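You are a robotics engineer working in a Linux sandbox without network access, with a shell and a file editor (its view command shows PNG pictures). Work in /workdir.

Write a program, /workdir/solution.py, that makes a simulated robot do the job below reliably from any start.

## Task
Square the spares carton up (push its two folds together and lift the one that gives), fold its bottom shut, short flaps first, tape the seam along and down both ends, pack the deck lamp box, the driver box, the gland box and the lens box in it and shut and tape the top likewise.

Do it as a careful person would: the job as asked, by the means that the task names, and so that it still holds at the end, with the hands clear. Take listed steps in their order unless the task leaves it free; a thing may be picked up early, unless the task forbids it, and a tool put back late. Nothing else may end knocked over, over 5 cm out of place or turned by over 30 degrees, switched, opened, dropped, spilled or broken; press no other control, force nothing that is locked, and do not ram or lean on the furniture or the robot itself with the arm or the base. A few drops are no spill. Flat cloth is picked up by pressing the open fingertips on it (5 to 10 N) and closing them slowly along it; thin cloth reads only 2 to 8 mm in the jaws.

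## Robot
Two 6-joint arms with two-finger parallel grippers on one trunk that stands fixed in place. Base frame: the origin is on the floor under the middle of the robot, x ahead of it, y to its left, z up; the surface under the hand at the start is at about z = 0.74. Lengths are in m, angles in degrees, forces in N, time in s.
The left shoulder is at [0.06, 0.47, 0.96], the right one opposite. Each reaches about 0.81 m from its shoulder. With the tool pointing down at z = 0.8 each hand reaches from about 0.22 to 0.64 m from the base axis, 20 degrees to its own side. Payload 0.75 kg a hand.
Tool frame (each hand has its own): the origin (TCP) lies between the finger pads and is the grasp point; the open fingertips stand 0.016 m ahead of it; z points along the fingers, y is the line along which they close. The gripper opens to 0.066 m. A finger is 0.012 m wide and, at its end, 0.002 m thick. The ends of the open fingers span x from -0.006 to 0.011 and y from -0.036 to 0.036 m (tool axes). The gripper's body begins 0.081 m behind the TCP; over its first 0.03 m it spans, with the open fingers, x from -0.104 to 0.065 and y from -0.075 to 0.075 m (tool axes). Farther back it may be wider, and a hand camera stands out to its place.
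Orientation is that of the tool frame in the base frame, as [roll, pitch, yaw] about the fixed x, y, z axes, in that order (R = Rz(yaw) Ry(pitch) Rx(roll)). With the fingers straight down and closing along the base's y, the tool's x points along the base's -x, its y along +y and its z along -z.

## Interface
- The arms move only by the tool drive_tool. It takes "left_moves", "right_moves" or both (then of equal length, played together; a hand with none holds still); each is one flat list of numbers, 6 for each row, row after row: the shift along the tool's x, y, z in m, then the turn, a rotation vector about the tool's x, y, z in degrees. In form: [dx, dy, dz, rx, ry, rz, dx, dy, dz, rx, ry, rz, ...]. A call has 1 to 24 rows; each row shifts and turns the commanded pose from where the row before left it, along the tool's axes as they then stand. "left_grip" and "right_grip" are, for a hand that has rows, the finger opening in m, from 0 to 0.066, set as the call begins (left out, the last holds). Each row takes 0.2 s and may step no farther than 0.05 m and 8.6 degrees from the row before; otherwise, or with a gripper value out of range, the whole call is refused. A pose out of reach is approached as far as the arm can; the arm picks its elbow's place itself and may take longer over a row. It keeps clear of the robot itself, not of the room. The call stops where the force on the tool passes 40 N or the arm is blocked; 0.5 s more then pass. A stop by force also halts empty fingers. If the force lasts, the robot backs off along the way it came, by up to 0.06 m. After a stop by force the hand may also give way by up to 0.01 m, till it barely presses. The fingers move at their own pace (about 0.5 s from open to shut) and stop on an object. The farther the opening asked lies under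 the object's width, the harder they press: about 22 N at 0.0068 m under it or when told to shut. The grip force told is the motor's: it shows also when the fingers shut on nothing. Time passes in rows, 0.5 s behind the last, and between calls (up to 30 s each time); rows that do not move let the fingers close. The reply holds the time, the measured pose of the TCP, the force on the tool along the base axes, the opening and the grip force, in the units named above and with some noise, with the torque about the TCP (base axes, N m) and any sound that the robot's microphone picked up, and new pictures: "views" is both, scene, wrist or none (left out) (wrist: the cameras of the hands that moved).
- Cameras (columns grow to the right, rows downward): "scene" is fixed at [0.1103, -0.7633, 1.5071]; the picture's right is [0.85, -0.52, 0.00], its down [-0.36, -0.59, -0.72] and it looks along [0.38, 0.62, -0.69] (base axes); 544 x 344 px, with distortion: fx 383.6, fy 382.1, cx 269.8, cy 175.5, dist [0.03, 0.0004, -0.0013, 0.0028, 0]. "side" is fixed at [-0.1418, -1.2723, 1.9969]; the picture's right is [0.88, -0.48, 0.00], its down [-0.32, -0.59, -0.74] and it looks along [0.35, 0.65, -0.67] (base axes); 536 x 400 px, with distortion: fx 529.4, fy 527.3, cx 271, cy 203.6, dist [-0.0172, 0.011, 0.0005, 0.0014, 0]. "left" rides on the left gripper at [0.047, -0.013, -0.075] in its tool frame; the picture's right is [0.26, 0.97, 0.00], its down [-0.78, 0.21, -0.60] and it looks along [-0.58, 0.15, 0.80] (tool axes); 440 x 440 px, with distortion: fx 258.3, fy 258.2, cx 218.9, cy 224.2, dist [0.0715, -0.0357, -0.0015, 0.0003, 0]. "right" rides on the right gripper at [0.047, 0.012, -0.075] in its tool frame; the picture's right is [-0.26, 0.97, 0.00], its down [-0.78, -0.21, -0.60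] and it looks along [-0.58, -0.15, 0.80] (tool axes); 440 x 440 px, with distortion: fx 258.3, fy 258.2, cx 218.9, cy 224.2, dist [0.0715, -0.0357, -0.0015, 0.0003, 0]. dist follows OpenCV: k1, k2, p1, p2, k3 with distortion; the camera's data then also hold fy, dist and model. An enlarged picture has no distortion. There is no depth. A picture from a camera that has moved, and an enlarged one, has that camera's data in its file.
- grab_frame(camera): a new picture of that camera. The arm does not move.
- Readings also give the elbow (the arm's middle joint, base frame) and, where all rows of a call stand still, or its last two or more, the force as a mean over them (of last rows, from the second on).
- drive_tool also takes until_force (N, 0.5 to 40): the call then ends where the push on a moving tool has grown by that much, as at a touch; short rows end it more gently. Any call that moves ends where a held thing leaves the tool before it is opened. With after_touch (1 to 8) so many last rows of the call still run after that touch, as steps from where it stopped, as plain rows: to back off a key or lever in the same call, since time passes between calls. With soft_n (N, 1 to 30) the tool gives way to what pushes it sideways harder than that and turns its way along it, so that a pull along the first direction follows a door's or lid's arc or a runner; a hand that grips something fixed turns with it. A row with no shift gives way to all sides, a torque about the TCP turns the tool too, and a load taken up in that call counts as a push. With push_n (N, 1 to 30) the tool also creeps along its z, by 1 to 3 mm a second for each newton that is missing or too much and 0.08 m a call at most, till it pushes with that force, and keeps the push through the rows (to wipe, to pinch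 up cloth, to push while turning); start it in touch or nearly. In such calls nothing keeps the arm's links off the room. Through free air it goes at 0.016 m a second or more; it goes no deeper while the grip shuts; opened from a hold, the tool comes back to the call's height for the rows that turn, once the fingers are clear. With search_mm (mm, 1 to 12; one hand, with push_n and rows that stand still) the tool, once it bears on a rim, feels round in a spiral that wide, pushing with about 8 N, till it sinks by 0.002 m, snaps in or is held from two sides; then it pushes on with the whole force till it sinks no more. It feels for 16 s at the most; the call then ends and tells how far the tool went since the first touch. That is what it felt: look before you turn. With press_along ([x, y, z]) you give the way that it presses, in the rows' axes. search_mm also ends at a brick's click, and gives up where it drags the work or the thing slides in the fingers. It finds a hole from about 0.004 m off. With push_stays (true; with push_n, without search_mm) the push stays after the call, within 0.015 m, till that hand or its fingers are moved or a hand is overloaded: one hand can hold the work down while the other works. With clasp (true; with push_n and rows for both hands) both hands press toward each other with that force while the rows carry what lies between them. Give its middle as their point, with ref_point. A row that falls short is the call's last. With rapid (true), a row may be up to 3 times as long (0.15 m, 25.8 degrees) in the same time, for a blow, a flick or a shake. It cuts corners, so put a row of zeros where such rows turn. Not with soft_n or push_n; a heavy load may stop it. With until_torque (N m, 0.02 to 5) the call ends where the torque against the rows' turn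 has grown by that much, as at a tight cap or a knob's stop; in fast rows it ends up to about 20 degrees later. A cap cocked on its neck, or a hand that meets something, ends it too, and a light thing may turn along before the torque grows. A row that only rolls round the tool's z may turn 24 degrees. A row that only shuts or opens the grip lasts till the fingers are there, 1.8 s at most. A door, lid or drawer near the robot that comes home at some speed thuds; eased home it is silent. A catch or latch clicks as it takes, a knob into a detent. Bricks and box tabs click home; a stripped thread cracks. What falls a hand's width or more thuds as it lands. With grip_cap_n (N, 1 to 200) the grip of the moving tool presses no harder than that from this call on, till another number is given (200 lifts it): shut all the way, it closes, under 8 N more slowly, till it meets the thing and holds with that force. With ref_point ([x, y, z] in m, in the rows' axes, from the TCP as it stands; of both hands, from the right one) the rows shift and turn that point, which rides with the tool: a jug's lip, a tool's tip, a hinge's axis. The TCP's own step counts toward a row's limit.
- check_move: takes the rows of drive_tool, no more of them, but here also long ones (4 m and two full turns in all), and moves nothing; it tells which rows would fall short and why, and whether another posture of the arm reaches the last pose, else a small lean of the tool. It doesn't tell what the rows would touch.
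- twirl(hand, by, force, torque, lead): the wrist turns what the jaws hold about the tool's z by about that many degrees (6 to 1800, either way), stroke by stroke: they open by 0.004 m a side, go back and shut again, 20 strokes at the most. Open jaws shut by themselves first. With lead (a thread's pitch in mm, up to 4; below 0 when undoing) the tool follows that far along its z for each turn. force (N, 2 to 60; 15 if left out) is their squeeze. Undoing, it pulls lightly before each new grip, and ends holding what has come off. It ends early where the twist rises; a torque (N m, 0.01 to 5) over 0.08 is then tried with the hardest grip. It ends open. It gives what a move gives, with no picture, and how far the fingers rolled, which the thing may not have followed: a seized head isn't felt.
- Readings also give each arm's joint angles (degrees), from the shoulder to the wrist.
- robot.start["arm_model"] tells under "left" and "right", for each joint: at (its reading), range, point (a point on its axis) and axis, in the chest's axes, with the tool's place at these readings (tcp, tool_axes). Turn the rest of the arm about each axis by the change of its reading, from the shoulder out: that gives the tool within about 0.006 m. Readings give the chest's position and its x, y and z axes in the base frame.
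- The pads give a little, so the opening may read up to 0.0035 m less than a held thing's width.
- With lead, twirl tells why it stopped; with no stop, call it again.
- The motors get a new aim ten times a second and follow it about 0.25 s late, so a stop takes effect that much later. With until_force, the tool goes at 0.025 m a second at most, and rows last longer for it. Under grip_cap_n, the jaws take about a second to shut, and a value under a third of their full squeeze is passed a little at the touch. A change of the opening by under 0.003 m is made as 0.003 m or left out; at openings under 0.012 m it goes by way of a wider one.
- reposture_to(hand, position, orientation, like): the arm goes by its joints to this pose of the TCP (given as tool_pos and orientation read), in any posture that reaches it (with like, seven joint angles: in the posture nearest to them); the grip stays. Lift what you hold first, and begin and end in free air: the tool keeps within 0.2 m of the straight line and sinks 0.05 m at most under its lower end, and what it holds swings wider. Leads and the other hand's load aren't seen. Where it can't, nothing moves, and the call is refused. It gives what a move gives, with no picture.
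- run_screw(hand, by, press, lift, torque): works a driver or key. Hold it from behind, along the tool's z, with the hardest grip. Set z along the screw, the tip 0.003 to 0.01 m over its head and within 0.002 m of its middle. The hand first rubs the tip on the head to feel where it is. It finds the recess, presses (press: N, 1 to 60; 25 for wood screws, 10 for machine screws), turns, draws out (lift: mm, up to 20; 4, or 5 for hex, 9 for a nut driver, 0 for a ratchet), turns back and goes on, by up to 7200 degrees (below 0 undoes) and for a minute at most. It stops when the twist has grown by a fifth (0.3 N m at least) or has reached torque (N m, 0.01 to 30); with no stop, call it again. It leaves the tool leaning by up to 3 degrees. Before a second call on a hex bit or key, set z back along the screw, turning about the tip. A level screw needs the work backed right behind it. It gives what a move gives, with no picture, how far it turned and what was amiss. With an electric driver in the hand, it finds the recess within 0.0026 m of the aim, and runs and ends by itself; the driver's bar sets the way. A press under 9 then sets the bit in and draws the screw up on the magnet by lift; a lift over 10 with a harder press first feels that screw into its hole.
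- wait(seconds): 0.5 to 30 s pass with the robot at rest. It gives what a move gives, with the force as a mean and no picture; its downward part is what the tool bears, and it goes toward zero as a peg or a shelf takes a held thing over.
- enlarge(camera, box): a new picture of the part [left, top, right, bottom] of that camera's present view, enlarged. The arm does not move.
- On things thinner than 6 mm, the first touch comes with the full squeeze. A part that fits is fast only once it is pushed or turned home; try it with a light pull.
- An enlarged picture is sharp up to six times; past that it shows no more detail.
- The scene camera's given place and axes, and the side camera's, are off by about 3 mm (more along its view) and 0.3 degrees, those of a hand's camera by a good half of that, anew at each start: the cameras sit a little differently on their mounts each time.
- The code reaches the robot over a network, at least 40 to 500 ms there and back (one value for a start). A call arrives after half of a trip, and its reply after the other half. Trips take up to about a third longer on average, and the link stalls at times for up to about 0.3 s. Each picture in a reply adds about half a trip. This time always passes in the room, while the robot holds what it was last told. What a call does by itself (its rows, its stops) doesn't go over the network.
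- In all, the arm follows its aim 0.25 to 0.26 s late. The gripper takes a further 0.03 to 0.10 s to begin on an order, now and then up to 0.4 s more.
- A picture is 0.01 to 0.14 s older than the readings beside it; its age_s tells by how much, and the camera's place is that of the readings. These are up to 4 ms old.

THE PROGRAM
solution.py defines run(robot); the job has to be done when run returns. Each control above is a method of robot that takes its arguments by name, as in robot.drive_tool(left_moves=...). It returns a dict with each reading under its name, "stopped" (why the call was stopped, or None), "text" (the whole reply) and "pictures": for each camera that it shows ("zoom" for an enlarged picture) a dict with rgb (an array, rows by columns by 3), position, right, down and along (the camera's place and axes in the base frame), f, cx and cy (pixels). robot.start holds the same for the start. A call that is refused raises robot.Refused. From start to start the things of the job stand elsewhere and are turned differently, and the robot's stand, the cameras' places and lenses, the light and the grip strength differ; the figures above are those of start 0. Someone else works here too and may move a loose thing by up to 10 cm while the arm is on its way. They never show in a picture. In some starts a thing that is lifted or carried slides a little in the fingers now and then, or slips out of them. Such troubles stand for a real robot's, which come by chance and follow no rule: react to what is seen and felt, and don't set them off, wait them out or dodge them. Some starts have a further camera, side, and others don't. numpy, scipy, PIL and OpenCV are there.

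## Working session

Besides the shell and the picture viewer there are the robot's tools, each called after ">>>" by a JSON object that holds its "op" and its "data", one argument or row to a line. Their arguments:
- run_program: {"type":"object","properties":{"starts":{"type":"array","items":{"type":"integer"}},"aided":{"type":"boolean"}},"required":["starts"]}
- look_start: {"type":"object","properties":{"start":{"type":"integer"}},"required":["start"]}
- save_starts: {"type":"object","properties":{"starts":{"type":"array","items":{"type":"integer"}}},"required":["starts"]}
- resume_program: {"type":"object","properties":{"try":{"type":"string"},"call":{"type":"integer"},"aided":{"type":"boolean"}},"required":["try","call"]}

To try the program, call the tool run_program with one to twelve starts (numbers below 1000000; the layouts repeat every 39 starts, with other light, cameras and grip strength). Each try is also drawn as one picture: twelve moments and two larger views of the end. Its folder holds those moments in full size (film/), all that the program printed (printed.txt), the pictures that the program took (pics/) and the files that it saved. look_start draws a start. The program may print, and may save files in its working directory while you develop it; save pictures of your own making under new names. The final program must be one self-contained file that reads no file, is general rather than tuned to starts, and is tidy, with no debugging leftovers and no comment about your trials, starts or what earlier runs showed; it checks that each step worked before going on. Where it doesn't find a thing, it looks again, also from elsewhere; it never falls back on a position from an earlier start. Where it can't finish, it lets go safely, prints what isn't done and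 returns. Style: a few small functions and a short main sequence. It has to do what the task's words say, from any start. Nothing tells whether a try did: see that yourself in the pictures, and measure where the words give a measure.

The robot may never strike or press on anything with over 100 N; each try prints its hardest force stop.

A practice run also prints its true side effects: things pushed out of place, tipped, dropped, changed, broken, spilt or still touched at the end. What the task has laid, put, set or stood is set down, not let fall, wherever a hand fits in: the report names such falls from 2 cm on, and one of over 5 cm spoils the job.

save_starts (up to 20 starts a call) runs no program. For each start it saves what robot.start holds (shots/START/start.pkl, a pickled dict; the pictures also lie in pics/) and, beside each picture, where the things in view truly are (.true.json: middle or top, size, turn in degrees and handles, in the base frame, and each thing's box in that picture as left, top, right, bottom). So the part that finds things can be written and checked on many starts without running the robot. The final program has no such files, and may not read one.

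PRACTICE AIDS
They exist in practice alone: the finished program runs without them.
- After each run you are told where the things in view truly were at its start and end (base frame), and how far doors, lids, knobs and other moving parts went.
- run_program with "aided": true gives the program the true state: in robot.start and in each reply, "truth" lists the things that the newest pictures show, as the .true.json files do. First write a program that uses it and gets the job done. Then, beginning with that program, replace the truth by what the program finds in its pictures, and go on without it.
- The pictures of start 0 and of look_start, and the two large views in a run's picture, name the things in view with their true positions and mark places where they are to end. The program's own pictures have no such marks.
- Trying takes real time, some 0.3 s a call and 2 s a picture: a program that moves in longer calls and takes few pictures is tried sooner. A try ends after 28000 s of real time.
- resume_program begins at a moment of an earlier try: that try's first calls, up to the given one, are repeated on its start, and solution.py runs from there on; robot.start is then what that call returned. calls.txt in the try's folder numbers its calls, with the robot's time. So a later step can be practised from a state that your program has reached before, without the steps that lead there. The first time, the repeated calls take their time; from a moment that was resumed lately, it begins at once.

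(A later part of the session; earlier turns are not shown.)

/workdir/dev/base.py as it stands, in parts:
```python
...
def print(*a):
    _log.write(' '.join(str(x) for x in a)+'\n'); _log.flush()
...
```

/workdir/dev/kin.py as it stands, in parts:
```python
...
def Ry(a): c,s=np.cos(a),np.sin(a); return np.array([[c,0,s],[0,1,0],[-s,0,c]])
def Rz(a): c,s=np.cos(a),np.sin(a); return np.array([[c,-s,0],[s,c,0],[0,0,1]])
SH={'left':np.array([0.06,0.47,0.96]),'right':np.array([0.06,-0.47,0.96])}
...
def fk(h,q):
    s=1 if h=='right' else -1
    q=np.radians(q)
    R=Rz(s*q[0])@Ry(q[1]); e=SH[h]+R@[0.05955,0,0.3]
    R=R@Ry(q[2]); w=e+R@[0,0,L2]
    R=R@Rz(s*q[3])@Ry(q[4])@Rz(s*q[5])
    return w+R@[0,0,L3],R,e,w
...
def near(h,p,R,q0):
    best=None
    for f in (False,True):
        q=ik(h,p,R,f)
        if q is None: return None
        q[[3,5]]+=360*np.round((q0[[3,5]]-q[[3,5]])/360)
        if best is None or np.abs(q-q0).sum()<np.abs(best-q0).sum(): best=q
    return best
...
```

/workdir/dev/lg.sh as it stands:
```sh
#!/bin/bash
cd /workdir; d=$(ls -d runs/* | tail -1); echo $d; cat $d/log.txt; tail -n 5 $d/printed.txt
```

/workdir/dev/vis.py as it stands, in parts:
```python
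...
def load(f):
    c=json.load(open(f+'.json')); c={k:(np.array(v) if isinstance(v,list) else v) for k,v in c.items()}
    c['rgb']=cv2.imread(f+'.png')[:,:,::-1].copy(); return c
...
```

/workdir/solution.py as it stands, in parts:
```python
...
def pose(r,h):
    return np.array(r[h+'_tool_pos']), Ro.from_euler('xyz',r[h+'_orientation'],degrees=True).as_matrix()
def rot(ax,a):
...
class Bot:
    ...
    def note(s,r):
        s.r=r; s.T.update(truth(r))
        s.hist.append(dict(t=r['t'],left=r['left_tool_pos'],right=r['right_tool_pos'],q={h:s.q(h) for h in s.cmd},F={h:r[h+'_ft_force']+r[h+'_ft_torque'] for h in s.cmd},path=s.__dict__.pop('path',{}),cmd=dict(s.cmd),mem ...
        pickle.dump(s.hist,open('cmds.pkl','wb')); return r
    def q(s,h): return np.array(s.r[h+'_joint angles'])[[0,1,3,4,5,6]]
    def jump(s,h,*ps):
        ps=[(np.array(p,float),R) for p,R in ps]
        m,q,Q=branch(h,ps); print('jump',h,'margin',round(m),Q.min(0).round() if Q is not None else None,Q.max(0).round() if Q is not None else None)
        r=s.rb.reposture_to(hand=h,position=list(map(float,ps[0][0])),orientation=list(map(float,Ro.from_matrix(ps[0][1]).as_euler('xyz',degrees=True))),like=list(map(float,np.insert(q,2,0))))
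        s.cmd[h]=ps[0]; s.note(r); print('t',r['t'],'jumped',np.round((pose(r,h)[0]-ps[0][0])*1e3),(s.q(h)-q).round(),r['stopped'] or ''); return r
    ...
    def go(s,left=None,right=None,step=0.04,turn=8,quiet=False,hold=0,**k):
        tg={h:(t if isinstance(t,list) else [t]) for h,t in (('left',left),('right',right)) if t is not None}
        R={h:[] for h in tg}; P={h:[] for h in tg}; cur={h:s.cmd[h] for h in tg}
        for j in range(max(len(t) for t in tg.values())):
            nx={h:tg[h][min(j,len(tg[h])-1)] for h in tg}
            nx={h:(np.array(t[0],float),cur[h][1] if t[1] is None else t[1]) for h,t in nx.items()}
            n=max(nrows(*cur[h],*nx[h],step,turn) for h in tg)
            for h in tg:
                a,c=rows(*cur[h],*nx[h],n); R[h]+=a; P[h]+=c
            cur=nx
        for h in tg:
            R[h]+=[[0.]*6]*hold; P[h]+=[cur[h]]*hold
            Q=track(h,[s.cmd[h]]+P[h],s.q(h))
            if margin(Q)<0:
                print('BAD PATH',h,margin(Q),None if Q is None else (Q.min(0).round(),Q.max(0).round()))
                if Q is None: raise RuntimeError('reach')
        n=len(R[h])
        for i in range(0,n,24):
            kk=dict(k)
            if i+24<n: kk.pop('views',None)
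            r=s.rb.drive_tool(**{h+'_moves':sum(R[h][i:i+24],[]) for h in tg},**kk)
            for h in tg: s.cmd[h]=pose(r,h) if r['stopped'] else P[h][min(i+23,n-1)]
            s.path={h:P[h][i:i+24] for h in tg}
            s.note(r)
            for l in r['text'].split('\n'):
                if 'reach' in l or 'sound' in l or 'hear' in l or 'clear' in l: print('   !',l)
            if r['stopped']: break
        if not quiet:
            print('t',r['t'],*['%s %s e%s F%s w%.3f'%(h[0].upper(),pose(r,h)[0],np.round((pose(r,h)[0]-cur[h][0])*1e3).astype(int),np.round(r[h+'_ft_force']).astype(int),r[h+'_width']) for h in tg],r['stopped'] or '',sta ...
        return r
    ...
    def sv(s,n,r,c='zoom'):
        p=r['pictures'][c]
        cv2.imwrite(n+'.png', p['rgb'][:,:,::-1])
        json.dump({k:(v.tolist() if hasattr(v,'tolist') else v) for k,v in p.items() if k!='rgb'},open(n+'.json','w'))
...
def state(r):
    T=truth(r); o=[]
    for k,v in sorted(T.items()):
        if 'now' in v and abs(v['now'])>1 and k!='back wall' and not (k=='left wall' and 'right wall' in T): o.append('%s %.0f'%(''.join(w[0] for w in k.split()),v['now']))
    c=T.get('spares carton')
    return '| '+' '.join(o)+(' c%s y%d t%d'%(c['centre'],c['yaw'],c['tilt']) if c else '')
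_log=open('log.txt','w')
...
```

>>> {"op": "run_program", "data": {
  "starts": [7,48]
}}

```text
start 7: the program ran to its end; ended at 107 s after 87 calls; force stops 0; side effects: none; picture: runs/024_start7/film.png
truly, at the start (base frame, m): spares carton middle [0.497, -0.298, 0.742], turned -75.0 degrees; deck lamp box middle [0.387, -0.071, 0.761], turned -25.0 degrees; spares carton inside top [0.454, -0.309, 0.818], turned -75.0 degrees; driver box middle [0.601, 0.068, 0.755], turned 116.0 degrees; gland box middle [0.497, 0.003, 0.756], turned -151.0 degrees; lens box middle [0.612, -0.073, 0.753], turned -120.0 degrees; spares carton left bottom flap middle [0.406, -0.286, 0.748], turned to 0.0 degrees (shut 90.0, open 0.0); spares carton front bottom flap middle [0.411, -0.321, 0.742], turned to 0.0 degrees (shut 90.0, open 0.0); spares carton left wall middle [0.488, -0.264, 0.748], turned to 2.0 degrees (shut 90.0, open 0.0); spares carton back bottom flap middle [0.45, -0.466, 0.751], turned to 0.0 degrees (shut 90.0, open 0.0); spares carton right bottom flap middle [0.463, -0.499, 0.744], turned to -0.0 degrees (shut 90.0, open 0.0); spares carton back wall middle [0.536, -0.443, 0.751], turned to 178.0 degrees (shut 90.0, open 0.0); spares carton left top flap middle [0.57, -0.242, 0.748], turned to 0.0 degrees (shut 90.0, open 0.0); spares carton right wall middle [0.545, -0.477, 0.744], turned to 2.0 degrees (shut 90.0, open 0.0); spares carton front top flap middle [0.583, -0.275, 0.742], turned to 0.0 degrees (shut 90.0, open 0.0); spares carton back top flap middle [0.621, -0.42, 0.751], turned to 0.0 degrees (shut 90.0, open 0.0)
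truly, at the end (base frame, m): spares carton middle [0.497, -0.298, 0.742], turned -75.0 degrees; deck lamp box middle [0.387, -0.071, 0.761], turned -25.0 degrees; spares carton inside top [0.454, -0.309, 0.818], turned -75.0 degrees; driver box middle [0.601, 0.068, 0.755], turned 116.0 degrees; gland box middle [0.497, 0.003, 0.756], turned -151.0 degrees; lens box middle [0.612, -0.073, 0.753], turned -120.0 degrees
truly, parts that move: spares carton left bottom flap turns from 90 (shut) to 0 (open) degrees: 0 at the start, 0 to 0 on the way, 0 at the end; spares carton front bottom flap turns from 90 (shut) to 0 (open) degrees: 0 at the start, 0 to 0 on the way, 0 at the end; spares carton left wall turns from 90 (shut) to 0 (open) degrees: 2 at the start, 2 to 2 on the way, 2 at the end; spares carton back bottom flap turns from 90 (shut) to 0 (open) degrees: 0 at the start, 0 to 0 on the way, 0 at the end; spares carton right bottom flap turns from 90 (shut) to 0 (open) degrees: -0 at the start, -0 to -0 on the way, -0 at the end; spares carton back wall turns from 90 (shut) to 0 (open) degrees: 178 at the start, 178 to 178 on the way, 178 at the end; spares carton left top flap turns from 90 (shut) to 0 (open) degrees: 0 at the start, 0 to 0 on the way, 0 at the end; spares carton right wall turns from 90 (shut) to 0 (open) degrees: 2 at the start, 2 to 2 on the way, 2 at the end

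start 48: the program ran to its end; ended at 109 s after 87 calls; force stops 0; side effects: none; picture: runs/024_start48/film.png
truly, at the start (base frame, m): spares carton middle [0.317, -0.207, 0.742], turned -78.0 degrees; deck lamp box middle [0.46, 0.006, 0.761], turned -98.0 degrees; spares carton inside top [0.273, -0.217, 0.818], turned -78.0 degrees; driver box middle [0.599, 0.103, 0.755], turned -34.0 degrees; gland box middle [0.374, 0.185, 0.756], turned 172.0 degrees; lens box middle [0.307, -0.018, 0.753], turned -149.0 degrees; spares carton left wall middle [0.309, -0.173, 0.748], turned to 2.0 degrees (shut 90.0, open 0.0); spares carton back wall middle [0.349, -0.354, 0.751], turned to 178.0 degrees (shut 90.0, open 0.0); spares carton left top flap middle [0.392, -0.155, 0.748], turned to 0.0 degrees (shut 90.0, open 0.0); spares carton front top flap middle [0.404, -0.188, 0.742], turned to 0.0 degrees (shut 90.0, open 0.0); spares carton left bottom flap middle [0.226, -0.191, 0.748], turned to 0.0 degrees (shut 90.0, open 0.0); spares carton front bottom flap middle [0.23, -0.227, 0.742], turned to 0.0 degrees (shut 90.0, open 0.0); spares carton back top flap middle [0.436, -0.335, 0.751], turned to 0.0 degrees (shut 90.0, open 0.0); spares carton back bottom flap middle [0.262, -0.373, 0.751], turned to 0.0 degrees (shut 90.0, open 0.0); spares carton right wall middle [0.357, -0.388, 0.744], turned to 2.0 degrees (shut 90.0, open 0.0); spares carton right top flap middle [0.44, -0.37, 0.744], turned to -0.0 degrees (shut 90.0, open 0.0)
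truly, at the end (base frame, m): spares carton middle [0.317, -0.207, 0.742], turned -78.0 degrees; deck lamp box middle [0.46, 0.006, 0.761], turned -98.0 degrees; spares carton inside top [0.273, -0.217, 0.818], turned -78.0 degrees; driver box middle [0.599, 0.103, 0.755], turned -34.0 degrees; gland box middle [0.374, 0.185, 0.756], turned 172.0 degrees; lens box middle [0.307, -0.018, 0.753], turned -149.0 degrees
truly, parts that move: spares carton left wall turns from 90 (shut) to 0 (open) degrees: 2 at the start, 2 to 2 on the way, 2 at the end; spares carton back wall turns from 90 (shut) to 0 (open) degrees: 178 at the start, 178 to 178 on the way, 178 at the end; spares carton left top flap turns from 90 (shut) to 0 (open) degrees: 0 at the start, 0 to 0 on the way, 0 at the end; spares carton front top flap turns from 90 (shut) to 0 (open) degrees: 0 at the start, 0 to 0 on the way, 0 at the end; spares carton left bottom flap turns from 90 (shut) to 0 (open) degrees: 0 at the start, 0 to 0 on the way, 0 at the end; spares carton front bottom flap turns from 90 (shut) to 0 (open) degrees: 0 at the start, 0 to 0 on the way, 0 at the end; spares carton back top flap turns from 90 (shut) to 0 (open) degrees: 0 at the start, 0 to 0 on the way, 0 at the end; spares carton back bottom flap turns from 90 (shut) to 0 (open) degrees: 0 at the start, 0 to 0 on the way, 0 at the end
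```

```bash
/workdir/dev/lg.sh
```

```text
runs/024_start7
jump left margin 51 [30. 10. 90.  0. 75. 20.] [30. 10. 90.  0. 75. 20.]
t 1.7 jumped [  0.  -2. -15.] [ 0.  2. -0.  0.  0.  0.] 
jump right margin 51 [30. 10. 90.  0. 75. 20.] [30. 10. 90.  0. 75. 20.]
t 2.9 jumped [-4. -5. -6.] [-0.  0.  1.  0.  0. -0.] 
jump left margin 37 [ 35.  33.  63.  28.  68. -25.] [ 35.  33.  63.  28.  68. -25.]
t 34.6 jumped [ -2.   5. -10.] [-0.  0.  1. -1.  1.  1.] 
jump right margin 37 [ 35.  33.  63.  28.  68. -25.] [ 35.  33.  63.  28.  68. -25.]
t 36.0 jumped [ -3.  -5. -10.] [-0.  0.  1. -1.  0.  0.] 
jump left margin 55 [ 20.  -0. 115. -70. -50.  20.] [ 20.  -0. 115. -70. -50.  20.]
t 71.8 jumped [  5.  -3. -16.] [ 0.  2.  0.  0.  1. -1.] 
jump right margin 55 [ 20.  -0. 115. -70. -50.  20.] [ 20.  -0. 115. -70. -50.  20.]
t 74.8 jumped [  6.   3. -16.] [ 0.  2.  0.  0.  1. -0.] 
```

```bash
cd /workdir; cat > /tmp/p.py <<'EOF'
import sys; sys.path.insert(0,'/workdir/dev')
from kin import *
import pickle
np.set_printoptions(precision=2,suppress=True,linewidth=170)
def jac(h,q):
    p,R=fk(h,q)[:2]; J=np.zeros((6,6))
    for j in range(6):
        d=q.copy(); d[j]+=0.01; p2,R2=fk(h,d)[:2]
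        J[:3,j]=(p2-p)/np.radians(0.01); J[3:,j]=Ro.from_matrix(R2@R.T).as_rotvec()/np.radians(0.01)
    return J
for run in ('024_start7','024_start48'):
    H=pickle.load(open(f'/workdir/runs/{run}/cmds.pkl','rb'))
    for h in ('left','right'):
        q=np.array([e['q'][h] for e in H]); qc=np.array([near(h,*e['cmd'][h],e['q'][h]) for e in H])
        tau=np.array([jac(h,e['q'][h]).T@np.array(e['F'][h]) for e in H])
        E=q-qc; D=np.diff(qc,axis=0,prepend=qc[:1]); M=np.diff(q,axis=0,prepend=q[:1])
        print(run,h)
        for j in range(6):
            o=[]
            for k in range(3):
                sl=np.zeros(len(H),bool); sl[3+29*k:30+29*k]=True
                up=sl&(M[:,j]>0.8); dn=sl&(M[:,j]<-0.8)
                o.append('up %5.2f(%.2f) dn %5.2f(%.2f)'%(np.median(E[up,j]),E[up,j].std(),np.median(E[dn,j]),E[dn,j].std()))
            k=np.polyfit(E[3:,j],tau[3:,j],1)
            print(' q%d'%(j+1),' | '.join(o),' tau/deg %.3f off %.2f res %.2f'%(k[0],k[1],(tau[3:,j]-np.polyval(k,E[3:,j])).std()))
EOF
python3 /tmp/p.py
```

```text
024_start7 left
 q1 up -0.16(0.04) dn  0.27(0.14) | up -0.18(0.13) dn  0.37(0.16) | up -0.35(0.25) dn  0.12(0.09)  tau/deg 0.613 off 0.03 res 0.44
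 q2 up  0.36(0.16) dn  2.24(0.10) | up  0.23(0.28) dn  2.88(0.25) | up  0.03(0.12) dn  1.94(0.15)  tau/deg 0.463 off -0.25 res 0.78
 q3 up -0.30(0.30) dn  0.48(0.25) | up  0.11(0.33) dn  0.87(0.45) | up  0.07(0.19) dn  0.75(0.26)  tau/deg 1.939 off -0.49 res 0.94
 q4 up -0.14(0.11) dn  0.25(0.12) | up -0.40(0.28) dn -0.02(0.22) | up -0.32(0.45) dn -0.11(0.26)  tau/deg 0.178 off -0.03 res 0.24
 q5 up -0.22(0.17) dn  0.40(0.11) | up -0.19(0.17) dn  0.39(0.30) | up -0.20(0.24) dn  0.38(0.25)  tau/deg 0.497 off -0.00 res 0.82
 q6 up -0.20(0.14) dn  0.17(0.16) | up -0.01(0.17) dn  0.13(0.59) | up -0.42(0.20) dn  0.14(0.33)  tau/deg 0.002 off -0.00 res 0.03
024_start7 right
 q1 up -0.18(0.19) dn  0.20(0.15) | up -0.21(0.32) dn  0.18(0.09) | up -0.11(0.11) dn  0.07(0.09)  tau/deg 0.744 off -0.13 res 0.57
 q2 up  0.14(0.15) dn  2.20(0.06) | up  0.24(0.15) dn  2.78(0.24) | up  0.00(0.06) dn  1.86(0.18)  tau/deg 0.403 off -0.18 res 0.77
 q3 up -0.11(0.29) dn  0.78(0.13) | up  0.33(0.46) dn  1.29(0.23) | up -0.25(0.05) dn  0.74(0.14)  tau/deg 2.066 off -0.76 res 0.89
 q4 up -0.14(0.14) dn  0.25(0.11) | up -0.48(0.41) dn -0.07(0.12) | up -0.67(0.27) dn -0.23(0.14)  tau/deg 0.154 off 0.02 res 0.25
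 q5 up -0.29(0.21) dn  0.50(0.20) | up -0.47(0.37) dn  0.42(0.24) | up -0.10(0.20) dn  0.45(0.14)  tau/deg 0.381 off 0.01 res 0.88
 q6 up -0.30(0.25) dn  0.04(0.20) | up -0.19(0.21) dn  0.17(0.27) | up  0.03(0.07) dn  0.26(0.29)  tau/deg 0.032 off -0.01 res 0.03
024_start48 left
 q1 up -0.24(0.08) dn  0.20(0.03) | up -0.28(0.08) dn  0.17(0.13) | up -0.21(0.11) dn  0.21(0.10)  tau/deg 0.390 off 0.01 res 0.42
 q2 up  0.04(0.04) dn  2.10(0.22) | up  0.14(0.25) dn  2.89(0.20) | up  0.07(0.16) dn  1.99(0.13)  tau/deg 0.498 off -0.32 res 0.66
 q3 up -0.19(0.07) dn  0.67(0.14) | up  0.00(0.33) dn  0.96(0.26) | up -0.17(0.17) dn  0.83(0.14)  tau/deg 2.047 off -0.55 res 0.67
 q4 up -0.18(0.07) dn  0.25(0.09) | up -0.39(0.07) dn  0.08(0.18) | up -0.50(0.26) dn -0.10(0.21)  tau/deg 0.045 off -0.04 res 0.20
 q5 up -0.30(0.10) dn  0.31(0.16) | up -0.30(0.20) dn  0.35(0.27) | up -0.15(0.21) dn  0.46(0.12)  tau/deg 0.532 off 0.06 res 0.78
 q6 up -0.22(0.14) dn  0.14(0.17) | up -0.37(0.13) dn  0.10(0.03) | up -0.21(0.22) dn  0.10(0.15)  tau/deg 0.046 off -0.00 res 0.04
024_start48 right
 q1 up -0.03(0.13) dn  0.22(0.07) | up -0.15(0.34) dn  0.14(0.08) | up -0.20(0.14) dn  0.10(0.17)  tau/deg 1.771 off -0.22 res 0.64
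 q2 up  0.06(0.12) dn  2.00(0.14) | up  0.29(0.12) dn  3.02(0.31) | up  0.00(0.10) dn  1.83(0.15)  tau/deg 0.366 off -0.09 res 0.67
 q3 up -0.01(0.09) dn  0.96(0.06) | up  0.08(0.35) dn  1.04(0.52) | up -0.15(0.05) dn  1.10(0.04)  tau/deg 1.872 off -0.75 res 0.82
 q4 up -0.20(0.18) dn  0.25(0.15) | up -0.42(0.33) dn  0.03(0.13) | up -0.53(0.36) dn -0.04(0.16)  tau/deg 0.197 off -0.00 res 0.25
 q5 up -0.19(0.13) dn  0.25(0.17) | up -0.15(0.25) dn  0.28(0.12) | up -0.10(0.26) dn  0.40(0.24)  tau/deg 0.403 off 0.03 res 0.86
 q6 up -0.41(0.22) dn  0.19(0.19) | up -0.46(0.25) dn  0.23(0.22) | up -0.18(0.26) dn  0.19(0.21)  tau/deg 0.043 off -0.00 res 0.03
```

```bash
cd /workdir; cat >> /tmp/p.py <<'EOF'
print()
H=pickle.load(open(f'/workdir/runs/023_start10/cmds.pkl','rb'))
for e in H[1:12]:
  for h in e['path']:
    q=e['q'][h]; qc=near(h,*e['cmd'][h],q)
    print(e['t'],h[0],q.round(),q-qc,(fk(h,q)[0]-e[h])*1e3,jac(h,q).T@np.array(e['F'][h]))
H=pickle.load(open(f'/workdir/runs/024_start7/cmds.pkl','rb'))
h='left'
for e0,e in list(zip(H,H[1:]))[2:22]:
    q=e['q'][h]; qc=near(h,*e['cmd'][h],q)
    print(e['t'],h[0],(qc-near(h,*e0['cmd'][h],q)).round(1),q-qc,jac(h,q).T@np.array(e['F'][h]))
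EOF
python3 /tmp/p.py | tail -n 36
```

```text
 q6 up -0.41(0.22) dn  0.19(0.19) | up -0.46(0.25) dn  0.23(0.22) | up -0.18(0.26) dn  0.19(0.21)  tau/deg 0.043 off -0.00 res 0.03

50.5 r [ 34.  14. 118.  22.  34. -53.] [ 0.22 -0.74 -0.25 -0.05  0.21  0.17] [-0.29 -0.38 -0.37] [-0.   -0.75 -0.77  0.08 -0.11 -0.01]
51.5 r [ 34.  24. 119.  32.  23. -65.] [ 0.02 -0.71 -0.57 -0.18  0.56 -0.09] [ 0.73 -0.21  0.39] [-0.1  -0.59 -0.34  0.02  0.01 -0.  ]
52.6 r [ 34.  26. 119.  39.  19. -72.] [ 0.02 -2.96 -0.26 -0.35  0.72  0.38] [-0.19 -0.15  0.02] [-0.69 -8.56 -1.28 -0.09  0.34 -0.05]
54.8 r [ 49.  37.  97.  15.  25. -33.] [-0.91 -2.57  0.03 -0.54 -0.4  -0.23] [-0.03 -0.24  0.25] [-2.96 -8.11 -2.03 -0.61 -0.21 -0.05]
56.2 r [ 50.  28.  94.  10.  42. -26.] [-0.01  1.74  0.14 -0.19 -0.03 -0.15] [ 0.16 -0.52 -0.68] [ 0.14  1.41  1.18 -0.09  0.27 -0.07]
58.2 r [ 15.  13. 118.  21.  49. -93.] [ 0.27  1.29 -0.46  1.03 -0.07 -0.19] [-0.02 -0.27  0.22] [-0.33  0.38 -1.34  0.13 -1.09  0.05]
59.5 l [ 47.  23. 100.  16.  43. -48.] [-0.25 -1.18  0.89 -0.3  -0.24  0.15] [-0.4   0.2  -0.12] [ 0.31  0.05  1.36 -0.05  0.82 -0.01]
60.5 l [ 47.  32. 102.  20.  32. -54.] [-0.15 -0.87 -0.16 -0.31  0.23  0.  ] [-0.54 -0.   -0.27] [-0.44 -1.38 -1.17 -0.   -0.35 -0.  ]
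60.5 r [  15.   23.  121.   27.   37. -102.] [ 0.07 -0.65 -0.51  0.79  0.74 -0.56] [ 0.07  0.1  -0.19] [-0.24 -0.91 -1.08  0.03 -0.21 -0.05]
61.7 l [ 47.  36. 102.  23.  29. -58.] [-0.25 -2.07  0.05 -0.52  1.1  -0.16] [-0.05  0.2  -0.16] [-0.95 -6.62  1.36 -0.23  2.71 -0.13]
61.7 r [  15.   27.  121.   30.   33. -105.] [ 0.07 -0.6  -0.34  1.03  0.57 -0.73] [ 0.16 -0.06  0.1 ] [-0.15 -0.99 -0.44  0.01  0.1  -0.02]
62.7 l [ 47.  36. 101.  22.  30. -57.] [ 0.03  0.04 -0.06 -0.13  0.07  0.12] [-0.15 -0.07 -0.19] [ 0.02 -0.93 -0.09 -0.01  0.17 -0.04]
62.7 r [  15.   27.  121.   30.   33. -105.] [ 0.03  0.02  0.04 -0.04  0.01  0.02] [-0.5  -0.01 -0.27] [-0.1   0.16 -0.   -0.06 -0.13 -0.02]
63.9 r [  17.   27.  120.   30.   33. -103.] [-0.2  -0.22  0.37 -0.32  0.18  0.48] [0.09 0.22 0.16] [ 0.27 -0.32  1.06 -0.05  0.75  0.  ]
4.1 l [-5.8  3.2  3.7  5.3 -3.6 -4.2] [ 0.09  0.45 -0.59 -0.01  0.34 -0.2 ] [-0.13 -0.7  -0.64 -0.07 -0.01 -0.01]
5.1 l [ 3.1 -3.9  3.3 -5.8 -3.4  4.2] [-0.23  2.29 -0.3   0.34  0.3  -0.37] [ 0.15 -0.34 -2.18  0.1  -1.24  0.01]
5.9 l [-0.8 -1.7 -0.   1.6  1.1 -2. ] [ 0.22  2.21 -0.2  -0.2  -0.14  0.34] [-0.07  0.1  -1.68 -0.06 -1.34  0.  ]
6.7 l [-1.  -1.  -0.7 -0.5 -0.4  0.8] [ 0.37  2.27  0.48  0.04  0.21 -0.16] [ 0.34  0.85  0.11  0.21 -0.28  0.02]
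8.1 l [-2.1  4.7  0.7 -5.3  5.5  4.6] [ 0.37  0.08  0.2   0.15 -0.53 -0.1 ] [ 0.34 -0.85 -1.12  0.19 -0.48  0.01]
9.2 l [-0.4  3.  -0.  -2.3  4.5 -3.5] [ 0.1   0.33  0.2   0.4  -0.16  0.12] [0.08 0.11 0.86 0.16 0.39 0.01]
10.4 l [ 0.9  1.1 -1.9 -0.  -0.9 -1.3] [-0.26  0.49  0.29  0.1   0.58  0.04] [-0.03  0.15  1.45  0.1   1.    0.02]
11.2 l [-0.6 -0.6 -0.8  0.  -0.9 -0.9] [0.21 1.06 0.45 0.1  0.48 0.24] [-0.1   0.72  1.77  0.02  0.96 -0.02]
12.8 l [0. 0. 0. 0. 0. 0.] [0.21 1.06 0.25 0.1  0.48 0.24] [ 0.42  0.66  1.24  0.24  0.61 -0.02]
14.0 l [ 5.1  2.1 -2.6  5.9  3.6 -3.2] [-0.16  0.1   0.94 -0.36 -0.33  0.22] [-0.4   0.57  1.9  -0.16  0.93  0.01]
15.2 l [-3.2  0.   5.2  2.8  1.4  5. ] [ 0.27  0.3  -0.4  -0.16 -0.1  -0.51] [ 0.29 -0.67 -0.62  0.12 -0.17 -0.03]
16.4 l [ 2.1  0.   0.  -2.2  0.  -2. ] [-0.14  0.4  -0.2   0.08 -0.    0.11] [-0.59 -0.41 -0.62 -0.25 -0.28  0.04]
17.2 l [ 0.6 -0.9 -0.8 -1.  -0.9  0.8] [-0.16  1.3   0.57  0.24  0.46 -0.46] [0.05 0.67 0.72 0.07 0.26 0.02]
18.5 l [ 4.3 -2.6  0.8 -2.6 -4.   2.6] [-0.24  2.04 -0.    0.25  0.3  -0.14] [-0.22 -0.09 -1.73 -0.14 -1.    0.01]
19.6 l [-5.4  3.5 -2.1  2.5 -3.4  2.4] [ 0.34  0.4   0.39 -0.12  0.64 -0.21] [ 0.19  0.76  2.16  0.08  1.28 -0.01]
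20.6 l [-1.3 -0.8  0.9  1.1 -1.4 -1.4] [ 0.27  1.18 -0.28 -0.19  0.42  0.23] [ 0.52 -0.56 -1.57  0.18 -0.69 -0.03]
21.4 l [ 1.  -0.6 -0.4 -1.  -0.8 -0.4] [-0.29  1.82  0.13  0.21  0.4   0.27] [-0.16  0.45 -0.7  -0.02 -0.61  0.03]
23.0 l [0. 0. 0. 0. 0. 0.] [-0.29  1.82  0.13  0.21  0.4   0.27] [-0.02  0.17 -0.4   0.03 -0.29  0.01]
24.2 l [-2.1  1.4  1.6  4.6  5.8 -3.4] [ 0.    0.4   0.3  -0.08 -0.49  0.06] [ 0.31 -0.72 -1.48  0.17 -0.78 -0.  ]
25.4 l [-1.3 -0.  -4.2 -4.5  3.   3.6] [ 0.    0.4   0.54  0.3  -0.09 -0.33] [-0.09  0.96  2.25  0.03  0.96  0.01]
```

```bash
cd /workdir; cat > dev/fit.py <<'EOF'
import sys; sys.path.insert(0,'/workdir/dev')
from kin import *
import pickle
from scipy.optimize import least_squares
np.set_printoptions(precision=3,suppress=True,linewidth=170)
def grav(h,q,load=0,at=(0,0,0)):
    s=1 if h=='right' else -1
    p,R,e,w=fk(h,q); a=np.radians(q); R3=Rz(s*a[0])@Ry(a[1]+a[2]); R4=R3@Rz(s*a[3])
    pts=[((SH[h]+e)/2,0.8,2),((e+w)/2,0.6,3),(w+0.075*R[:,2],0.9,6),(p+R@np.array(at),load,6)]
    axes=[(SH[h],np.array([0,0,s])),(SH[h],R3[:,1]),(e,R3[:,1]),(w,s*R3[:,2]),(w,R4[:,1]),(w,s*R[:,2])]
    return np.array([sum(m*ax@np.cross(c-o,[0,0,-9.81]) for c,m,k in pts if j<k) for j,(o,ax) in enumerate(axes)])
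if __name__=='__main__':
  for run in sys.argv[1:]:
    H=pickle.load(open(f'/workdir/runs/{run}/cmds.pkl','rb'))
    for h in ('left','right'):
        q=np.array([e['q'][h] for e in H]); qc=np.array([near(h,*e['cmd'][h],e['q'][h]) for e in H])
        G=np.array([grav(h,x) for x in q]); E=q-qc; M=np.diff(q,axis=0,prepend=q[:1])
        ok=np.array([h in e['path'] for e in H]); ok[:3]=False
        o=[]
        for j in range(6):
            m=ok&(np.abs(M[:,j])>0.8); sg=-np.sign(M[m,j]); g=G[m,j]
            A=np.c_[g,sg,sg*np.abs(g)] if j in (1,2) else np.c_[g,sg]
            x=np.linalg.lstsq(A,E[m,j],rcond=None)[0]; o.append('%s r%.2f'%(x.round(2),(A@x-E[m,j]).std()))
        print(run,h[0],' '.join(o))
  print(G[[5,35,65]])
EOF
python3 dev/fit.py 024_start7 024_start48
```

```text
024_start7 l [0.   0.21] r0.16 [0.2  0.17 0.15] r0.22 [0.09 0.28 0.04] r0.34 [0.91 0.18] r0.27 [0.23 0.3 ] r0.22 [-0.    0.19] r0.29
024_start7 r [0.   0.17] r0.20 [0.21 0.36 0.12] r0.15 [ 0.14 -0.69  0.32] r0.34 [1.17 0.23] r0.23 [0.43 0.36] r0.25 [-0.    0.14] r0.26
024_start48 l [0.  0.2] r0.09 [0.2  0.2  0.15] r0.17 [ 0.11  0.56 -0.04] r0.24 [0.81 0.17] r0.16 [0.43 0.31] r0.19 [0.   0.19] r0.18
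024_start48 r [0.   0.17] r0.20 [0.21 0.34 0.13] r0.18 [ 0.14 -0.27  0.22] r0.30 [0.73 0.23] r0.24 [0.52 0.24] r0.20 [0.   0.25] r0.23
[[ 0.     5.097  3.495 -0.003  0.043  0.   ]
 [ 0.     7.537  3.582 -0.339  0.063  0.   ]
 [ 0.     4.271  3.673 -0.357  0.403  0.   ]]
```

```bash
cd /workdir; cat > dev/core.py <<'EOF'
import itertools

import cv2
import numpy as np
from scipy import ndimage
from scipy.optimize import least_squares
from scipy.spatial.transform import Rotation

HANDS = ("left", "right")
TABLE = 0.74
OPEN = 0.066
TIP = 0.016


class Failed(Exception):
    """A step could not be done."""


# ---------------------------------------------------------------- geometry

def vec(*values):
    return np.array(values, float)


X, Y, Z = np.eye(3)


def sin(angle):
    return np.sin(np.radians(angle))


def cos(angle):
    return np.cos(np.radians(angle))


def wrap(angle, period=360):
    return (angle + period / 2) % period - period / 2


def norm(v):
    return float(np.linalg.norm(v))


def unit(v):
    return v / norm(v)


def heading(angle):
    return vec(cos(angle), sin(angle), 0)


def azimuth(v):
    return float(np.degrees(np.arctan2(v[1], v[0])))


def spin(rotvec):
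    """Rotation matrix of a rotation vector in degrees."""
    return cv2.Rodrigues(np.radians(np.asarray(rotvec, float)))[0]


def turn_of(matrix):
    return np.degrees(Rotation.from_matrix(matrix).as_rotvec())


def aim(az, el, roll=0):
    """Tool axes for fingers that point along azimuth az, el below the horizon."""
    return spin(Z * az) @ spin(Y * (90 + el)) @ spin(Z * roll)


def tips(point, axes):
    """Tool pose that has the middle of the fingertips at the point."""
    return point - TIP * axes[:, 2], axes


def moved(pose, shift):
    return pose[0] + shift, pose[1]


def up(pose, height):
    return moved(pose, Z * height)


def steps_between(a, b, step, turn):
    return int(max(norm(b[0] - a[0]) / step, norm(turn_of(a[1].T @ b[1])) / turn)) + 1


def blend(a, b, count):
    turn = turn_of(a[1].T @ b[1])
    return [(a[0] + (b[0] - a[0]) * i / count, a[1] @ spin(turn * i / count))
            for i in range(1, count + 1)]


# -------------------------------------------------------------- kinematics

SHOULDER = {"left": vec(0.06, 0.47, 0.96), "right": vec(0.06, -0.47, 0.96)}
MIRROR = {"left": -1, "right": 1}
UPPER_ARM, FOREARM, HAND = vec(0.05955, 0, 0.3), 0.3, 0.1997
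JOINT_LOW = vec(-175, -104, 2, -175, -105, -175)
JOINT_HIGH = vec(175, 70, 178, 175, 126, 175)
REACH = 0.598
SAG = vec(0, 0.205, 0.12, 0.9, 0.4, 0.9)
PLAY = vec(0.17, 0.24, 0.14, 0.18, 0.27, 0.18)
PLAY_PER_LOAD = vec(0, 0.125, 0.07, 0, 0, 0)


def chain(hand, q):
    """Elbow, wrist and tool positions and the axes of forearm, wrist and tool."""
    side = MIRROR[hand]
    upper = spin(Z * side * q[0]) @ spin(Y * q[1])
    fore = upper @ spin(Y * q[2])
    rolled = fore @ spin(Z * side * q[3])
    tool = rolled @ spin(Y * q[4]) @ spin(Z * side * q[5])
    elbow = SHOULDER[hand] + upper @ UPPER_ARM
    wrist = elbow + fore[:, 2] * FOREARM
    return elbow, wrist, wrist + tool[:, 2] * HAND, fore, rolled, tool


def forward(hand, q):
    parts = chain(hand, q)
    return parts[2], parts[5]


def stretch(hand, pose):
    return norm(pose[0] - pose[1][:, 2] * HAND - SHOULDER[hand])


def postures(hand, pose):
    """The two sets of joint angles that reach a pose, or none."""
    side, upper, span = MIRROR[hand], norm(UPPER_ARM), stretch(hand, pose)
    if not 0.15 < span < REACH:
        return []
    d = pose[0] - pose[1][:, 2] * HAND - SHOULDER[hand]
    crank = np.arctan2(UPPER_ARM[0], UPPER_ARM[2])
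    lift = np.arccos((upper ** 2 + span ** 2 - FOREARM ** 2) / (2 * upper * span))
    bend = np.arccos((span ** 2 - upper ** 2 - FOREARM ** 2) / (2 * upper * FOREARM))
    q1, q2, q3 = np.degrees([np.arctan2(d[1], d[0]),
                             np.arctan2(np.hypot(d[0], d[1]), d[2]) - lift - crank, bend + crank])
    m = (spin(Z * q1) @ spin(Y * (q2 + q3))).T @ pose[1]
    q4, q5, q6 = np.degrees([np.arctan2(m[1, 2], m[0, 2]), np.arccos(np.clip(m[2, 2], -1, 1)),
                             np.arctan2(m[2, 1], -m[2, 0])])
    return [vec(side * q1, q2, q3, side * q4, q5, side * q6),
            vec(side * q1, q2, q3, side * wrap(q4 + 180), -q5, side * wrap(q6 + 180))]


def nearest_posture(hand, pose, last):
    options = [last + wrap(q - last) for q in postures(hand, pose)]
    return min(options, key=lambda q: np.abs(q - last).sum()) if options else None


def leeway(hand, poses, q):
    """Degrees that the joints keep from their ends, and from a flip, along the poses."""
    least = min((q - JOINT_LOW).min(), (JOINT_HIGH - q).min())
    for a, b in zip(poses, poses[1:]):
        for pose in blend(a, b, steps_between(a, b, 0.02, 4)):
            last, q = q, nearest_posture(hand, pose, q)
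            if q is None:
                return -360
            least = min(least, (q - JOINT_LOW).min(), (JOINT_HIGH - q).min(), 30 - np.abs(q - last).max())
    return least


def best_posture(hand, poses):
    """Leeway and joint angles at the first pose from which the others follow best."""
    options = [(leeway(hand, poses, q), q) for q in postures(hand, poses[0])]
    return max(options, default=(-360, None), key=lambda o: min(o[0], 15) - 0.01 * np.abs(o[1][[3, 5]]).sum())


def gravity(hand, q, load):
    """Torque of the arm's weight and its load (kg, place in the tool) about each joint."""
    elbow, wrist, point, fore, rolled, tool = chain(hand, q)
    side, root = MIRROR[hand], SHOULDER[hand]
    masses = [((root + elbow) / 2, 0.8, 2), ((elbow + wrist) / 2, 0.6, 3),
              (wrist + 0.075 * tool[:, 2], 0.9, 6), (point + tool @ load[1], load[0], 6)]
    axes = [(root, Z), (root, fore[:, 1]), (elbow, fore[:, 1]), (wrist, side * fore[:, 2]),
            (wrist, rolled[:, 1]), (wrist, side * tool[:, 2])]
    return vec(*[sum(9.81 * mass * (axis[1] * (at - on)[0] - axis[0] * (at - on)[1])
                     for at, mass, joints in masses if j < joints) for j, (on, axis) in enumerate(axes)])


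# ------------------------------------------------------------------ motion

NO_LOAD = (0.0, vec(0, 0, 0))


class Arm:
    """Where an arm is meant to be, and the command that gets it there despite sag and friction."""

    def __init__(self, hand, reading):
        self.hand, self.load = hand, NO_LOAD
        self.reset(reading)

    def reset(self, reading):
        self.goal = self.sent = pose_in(reading, self.hand)
        self.q = np.delete(reading[self.hand + "_joint angles"], 2)
        self.way = np.zeros(6)

    def command(self, pose, q=None):
        q = nearest_posture(self.hand, pose, self.q) if q is None else q
        if q is None:
            raise Failed(f"a place is out of the {self.hand} arm's reach")
        self.way = np.clip(self.way + (q - self.q) / 0.06, -1, 1)
        self.goal, self.q = pose, q
        torque = gravity(self.hand, q, self.load)
        return forward(self.hand, q - SAG * torque + self.way * (PLAY + PLAY_PER_LOAD * np.abs(torque)))

    def row_to(self, pose):
        point, axes = self.sent
        self.sent = pose
        return [float(v) for v in (*(axes.T @ (pose[0] - point)), *turn_of(axes.T @ pose[1]))]


def pose_in(reading, hand):
    return (vec(*reading[hand + "_tool_pos"]),
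            Rotation.from_euler("xyz", reading[hand + "_orientation"], degrees=True).as_matrix())


class Rig:
    """Both arms, moved through poses in the base frame."""

    def __init__(self, robot):
        self.robot, self.reading = robot, robot.start
        self.arms = {hand: Arm(hand, robot.start) for hand in HANDS}

    def call(self, name, **arguments):
        self.reading = getattr(self.robot, name)(**arguments)
        return self.reading

    def goal(self, hand):
        return self.arms[hand].goal

    def at(self, hand):
        return pose_in(self.reading, hand)

    def force(self, hand):
        return vec(*self.reading[hand + "_ft_force"])

    def width(self, hand):
        return self.reading[hand + "_width"]

    def rows(self, paths, step, turn):
        """For each row to be played, its six numbers for each hand."""
        arms, rows = {hand: self.arms[hand] for hand in paths}, []
        for i in range(max(map(len, paths.values()))):
            ends = {hand: path[min(i, len(path) - 1)] for hand, path in paths.items()}
            count = max(steps_between(arms[h].goal, ends[h], step, turn) for h in arms)
            legs = {h: blend(arms[h].goal, ends[h], count) for h in arms}
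            for k in range(count):
                sent = {h: arms[h].command(legs[h][k]) for h in arms}
                parts = max(steps_between(arms[h].sent, sent[h], 0.049, 8.5) for h in arms)
                split = {h: blend(arms[h].sent, sent[h], parts) for h in arms}
                rows += [{h: arms[h].row_to(split[h][n]) for h in arms} for n in range(parts)]
        return rows

    def move(self, step=0.04, turn=7.5, rest=0, grips=None, **paths):
        """Take the named hands through their poses together; False if they were stopped."""
        paths = {hand: path if isinstance(path, list) else [path] for hand, path in paths.items()}
        for hand, path in paths.items():
            if leeway(hand, [self.goal(hand)] + path, self.arms[hand].q) == -360:
                raise Failed(f"a place is out of the {hand} arm's reach")
        rows = self.rows(paths, step, turn) + [{hand: [0.0] * 6 for hand in paths}] * rest
        extra = {hand + "_grip": width for hand, width in (grips or {}).items()}
        for i in range(0, len(rows), 24):
            moves = {hand + "_moves": [v for row in rows[i:i + 24] for v in row[hand]] for hand in paths}
            reading = self.call("drive_tool", **moves, **extra)
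            if reading["stopped"] or "out of reach" in reading["text"]:
                for hand in paths:
                    self.arms[hand].reset(reading)
                return False
        return True

    def shift(self, step=0.04, **shifts):
        return self.move(step=step, **{hand: moved(self.goal(hand), by) for hand, by in shifts.items()})

    def grip(self, **widths):
        return self.move(rest=2, grips=widths, **{hand: self.goal(hand) for hand in widths})

    def settle(self, tolerance=0.002, **poses):
        """Take out what the readings still show between the hands and these poses."""
        for _ in range(2):
            errors = {hand: pose[0] - self.at(hand)[0] for hand, pose in poses.items()}
            errors = {hand: np.clip(e, -0.015, 0.015) for hand, e in errors.items() if norm(e) > tolerance}
            if errors:
                self.shift(**errors)

    def reposture(self, hand, *poses):
        """Go by the joints to the first pose, in the posture that suits the others."""
        arm, q = self.arms[hand], best_posture(hand, poses)[1]
        if q is None:
            raise Failed(f"a place is out of the {hand} arm's reach")
        arm.sent = arm.command(poses[0], q)
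        angles = Rotation.from_matrix(arm.sent[1]).as_euler("xyz", degrees=True)
        reading = self.call("reposture_to", hand=hand, position=arm.sent[0].tolist(),
                            orientation=angles.tolist(), like=np.insert(q, 2, 0).tolist())
        if reading["stopped"]:
            arm.reset(reading)

    def travel(self, hand, *poses):
        """Go through free air to the first pose, ready to follow the others."""
        if leeway(hand, [self.goal(hand), *poses], self.arms[hand].q) > 8:
            self.move(**{hand: poses[0]})
        else:
            self.reposture(hand, *poses)
EOF
cat > dev/dbg.py <<'EOF'


# ---- DEV
import glob, json, pickle, copy, os, sys, traceback
np.set_printoptions(precision=3,suppress=True,linewidth=170)
_log=open('log.txt','w')
def log(*a):
    _log.write(' '.join(str(x) for x in a)+'\n'); _log.flush()
def truth(r):
    return {t['name'].replace('spares carton ',''):t for t in r.get('truth',[])}
def state(r):
    T=truth(r); o=[]
    for k,v in sorted(T.items()):
        if 'now' in v and abs(v['now'])>2 and k!='back wall' and not (k=='left wall' and 'right wall' in T): o.append('%s %.0f'%(''.join(w[0] for w in k.split()),v['now']))
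    c=T.get('spares carton')
    return '| '+' '.join(o)+(' c%s y%d t%d'%(str(c['centre']).replace(' ',''),c['yaw'],c['tilt']) if c else '')
def mm(v): return str(np.round(np.array(v)*1e3).astype(int).tolist()).replace(' ','')
class Dev(Rig):
    quiet=False
    def __init__(s,robot):
        super().__init__(robot); s.hist=[]; s.T={}; s.mem={}; s.n=0; s.used=[]
        r=s.reading
        if r['t']>0:
            best=None
            for f in sorted(glob.glob('../*/hist.pkl'))[::-1][:60]:
                for e in pickle.load(open(f,'rb')):
                    d=abs(e['t']-r['t'])*0.01+sum(np.abs(np.array(r[h+'_tool_pos'])-e[h]).sum() for h in HANDS)
                    if best is None or d<=best[0]+1e-9 and (f==best[2] or d<best[0]-1e-9): best=(d,e,f)
            e=best[1]; log('resumed %.4f'%best[0],best[2],'call',e['n']); s.mem=e['mem']; s.T=e['T']; s.n=e['n']
            for h in HANDS: s.arms[h].__dict__.update(e['arms'][h])
        s.note()
    def note(s):
        r=s.reading; s.T.update(truth(r))
        s.hist.append(copy.deepcopy(dict(t=r['t'],n=s.n,left=r['left_tool_pos'],right=r['right_tool_pos'],used=s.used,q={h:np.delete(r[h+'_joint angles'],2) for h in HANDS},F={h:r[h+'_ft_force']+r[h+'_ft_torque'] for h in HANDS},arms={h:s.arms[h].__dict__ for h in HANDS},mem=s.mem,T=s.T)))
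    def flush(s): pickle.dump(s.hist,open('hist.pkl','wb'))
    def call(s,name,**k):
        r=super().call(name,**k); s.n+=1; s.T.update(truth(r))
        for l in r['text'].split('\n'):
            if 'reach' in l or 'sound' in l or 'hear' in l: log('   !',l)
        if name=='wait': s.note(); log('#%d wait'%s.n,state(r))
        return r
    def tell(s,hands,what=''):
        r=s.reading; s.used=list(hands); s.note()
        if not s.quiet or r['stopped']: log('#%d%s'%(s.n,what),*['%s%s e%s F%s%s'%(h[0].upper(),mm(s.at(h)[0]),mm(s.at(h)[0]-s.goal(h)[0]),mm(s.force(h)/1e3),'' if s.width(h)>0.065 else ' w%.0f'%(s.width(h)*1e3)) for h in hands],(r['stopped'] or '')[:75],state(r))
    def move(s,**k):
        for h in HANDS:
            if h in k:
                m=leeway(h,[s.goal(h)]+(k[h] if isinstance(k[h],list) else [k[h]]),s.arms[h].q)
                if m<2: log('   ! leeway',h,m)
        ok=super().move(**k); s.tell([h for h in HANDS if h in k]); return ok
    def reposture(s,hand,*poses):
        m=best_posture(hand,poses)[0]
        super().reposture(hand,*poses); s.tell([hand],' jump(%d)'%m)
    def sv(s,n,r,c='zoom'):
        p=r['pictures'][c]
        cv2.imwrite(n+'.png', p['rgb'][:,:,::-1])
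        json.dump({k:(v.tolist() if hasattr(v,'tolist') else v) for k,v in p.items() if k!='rgb'},open(n+'.json','w'))
    def snap(s,n,cam):
        r=s.robot.grab_frame(camera=cam); s.sv(n,r,cam); s.T.update(truth(r)); return r
    def zoom(s,n,cam,P,half=0.2):
        c=s.mem.get(cam) if cam in ('scene','side') else None
        if c is None:
            c=s.robot.grab_frame(camera=cam)['pictures'][cam]
            if cam in ('scene','side'): s.mem[cam]={**c,'rgb':np.zeros(c['rgb'].shape[:2]+(0,))}
        d=np.array(P,float)-c['position']; z=d@c['along']
        u,v=c['cx']+c['f']*(d@c['right'])/z, c['cy']+c['f']*(d@c['down'])/z
        H,W=c['rgb'].shape[:2]; half=min(half*c['f']/norm(d),W/2); hh=half*H/W
        u=min(max(u,half),W-half); v=min(max(v,hh),H-hh)
        r=s.robot.enlarge(camera=cam,box=[int(u-half),int(v-hh),int(u+half),int(v+hh)]); s.sv(n,r); s.T.update(truth(r)); return r
def stages(robot,*fs):
    b=Dev(robot)
    try:
        for f in fs:
            log('==',f.__name__,'after call',b.n,'t',b.reading['t']); f(b); b.note(); b.flush()
    except Exception: log(traceback.format_exc()[-700:])
    b.flush()
EOF
cat > dev/mk.sh <<'EOF'
#!/bin/bash
cd /workdir; (cat dev/core.py dev/steps.py dev/dbg.py; cat) > solution.py
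EOF
cat > dev/steps.py <<'EOF'


BOXES={'deck lamp box':(0.052,0.052,0.042),'driver box':(0.075,0.046,0.030),'gland box':(0.066,0.050,0.032),'lens box':(0.088,0.044,0.026)}
WORK=vec(0.37,-0.03,TABLE)
def see_box(b,n):
    t=b.T[n]; return vec(*t['centre'][:2],TABLE),t['yaw']+(90 if n=='gland box' else 0)
def see_flat(b):
    t=b.T['spares carton']; return vec(*t['centre'][:2],TABLE),t['yaw']+90
def begin(b):
    b.reposture('left',(vec(0.33,0.2,0.98),aim(-45,80))); b.reposture('right',(vec(0.33,-0.3,0.98),aim(30,80)))
def box_grasp(n,p,yaw):
    for tilt in (0,10,20,30,38):
        best=[]
        for k in range(0,360,90 if n=='deck lamp box' else 180):
            g=tips(p+Z*(0.006+0.008*sin(tilt)),aim(yaw+k,90-tilt))
            if stretch('left',g)<0.585: best.append((abs(wrap(yaw+k-azimuth(p-SHOULDER['left']))),g,tilt))
        if best: return min(best,key=lambda x:x[0])[1:]
def park_boxes(b):
    for n in sorted(BOXES,key=lambda n:-see_box(b,n)[0][1]):
        p,yaw=see_box(b,n)
        if p[1]>0.25: continue
        g=box_grasp(n,p,yaw)
        if g is None: log('far',n); continue
        g,tilt=g
        others=[see_box(b,m)[0] for m in BOXES if m!=n]
        x=next(x for x in np.arange(0.29,0.62,0.01) if all(norm(vec(x,0.28,TABLE)-o)>0.083 for o in others))
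        put=tips(vec(x,0.28,TABLE+0.007+0.008*sin(tilt)),aim(-90,90-tilt))
        b.travel('left',up(g,0.09),g,up(g,0.09),up(put,0.09),put)
        b.move(left=g,step=0.025); b.settle(left=g)
        b.grip(left=0.0)
        b.move(left=[up(g,0.09),up(put,0.09),up(put,0.02),put]); b.settle(left=put)
        b.grip(left=OPEN)
        b.move(left=up(put,0.1))
    b.move(left=(vec(0.35,0.22,0.95),aim(-60,70)))
def drag_flat(b):
    c,yaw=see_flat(b); u=heading(yaw+90)
    R=aim(yaw+70,70); d=WORK-c
    g=tips(c-0.03*u+Z*0.012,R)
    b.travel('right',up(g,0.08),g,moved(g,d))
    b.move(right=up(g,0.01)); b.move(right=up(g,-0.008),step=0.01)
    b.shift(right=d,step=0.02)
    b.shift(right=Z*0.1)
def square(b):
    c,yaw=see_flat(b); u=heading(yaw+90)
    RL=aim(yaw-90,72); RR=aim(yaw+90,75)
    L=tips(c+0.135*u,RL); R=tips(c-0.283*u,RR)
    def arc(a,r,ahead=0): return tips(c-u*(0.11-ahead+r*cos(a))+Z*(r*sin(a)+0.002),RR)
    b.travel('right',up(R,0.1),R,arc(90,0.15),arc(135,0.15)); b.travel('left',up(L,0.1),L)
    b.move(left=up(L,0.015),right=up(R,0.015))
    b.move(left=up(L,-0.006),right=up(R,-0.006),step=0.007)
    L,R=up(b.at('left'),0.001),up(b.at('right'),0.001)
    b.move(left=(L[0],RL),right=(R[0],RR))
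    b.shift(left=-0.024*u,right=0.020*u,step=0.01)
    b.shift(right=0.012*u,step=0.01)
    b.move(right=[arc(a,0.15,0.012) for a in (4,7,10,15,20,30,40,50)],step=0.01)
    low=b.goal('left')[0]+TIP*RL[:,2]
    b.move(right=[arc(60,0.148,0.01),arc(70,0.145,0.004),arc(80,0.145,0.002),arc(88,0.145)],left=[tips(low+Z*0.001*i,aim(yaw-90,e)) for i,e in ((1,62),(2,54),(3,48),(4,45))],step=0.01)
    b.move(left=[moved(b.goal('left'),0.03*u+Z*0.01),moved(b.goal('left'),0.13*u+Z*0.15)])
    b.move(right=[arc(a,0.145) for a in (100,110,120,130)],step=0.01)
    b.move(right=arc(134,0.145),step=0.01)
    b.call('wait',seconds=10)
    b.move(right=[arc(a,0.155) for a in (125,110,95,80)]+[arc(75,0.21)],step=0.02)
EOF
echo "def run(robot): stages(robot,begin,park_boxes,drag_flat,square)" | dev/mk.sh
```

```text
(no output)
```

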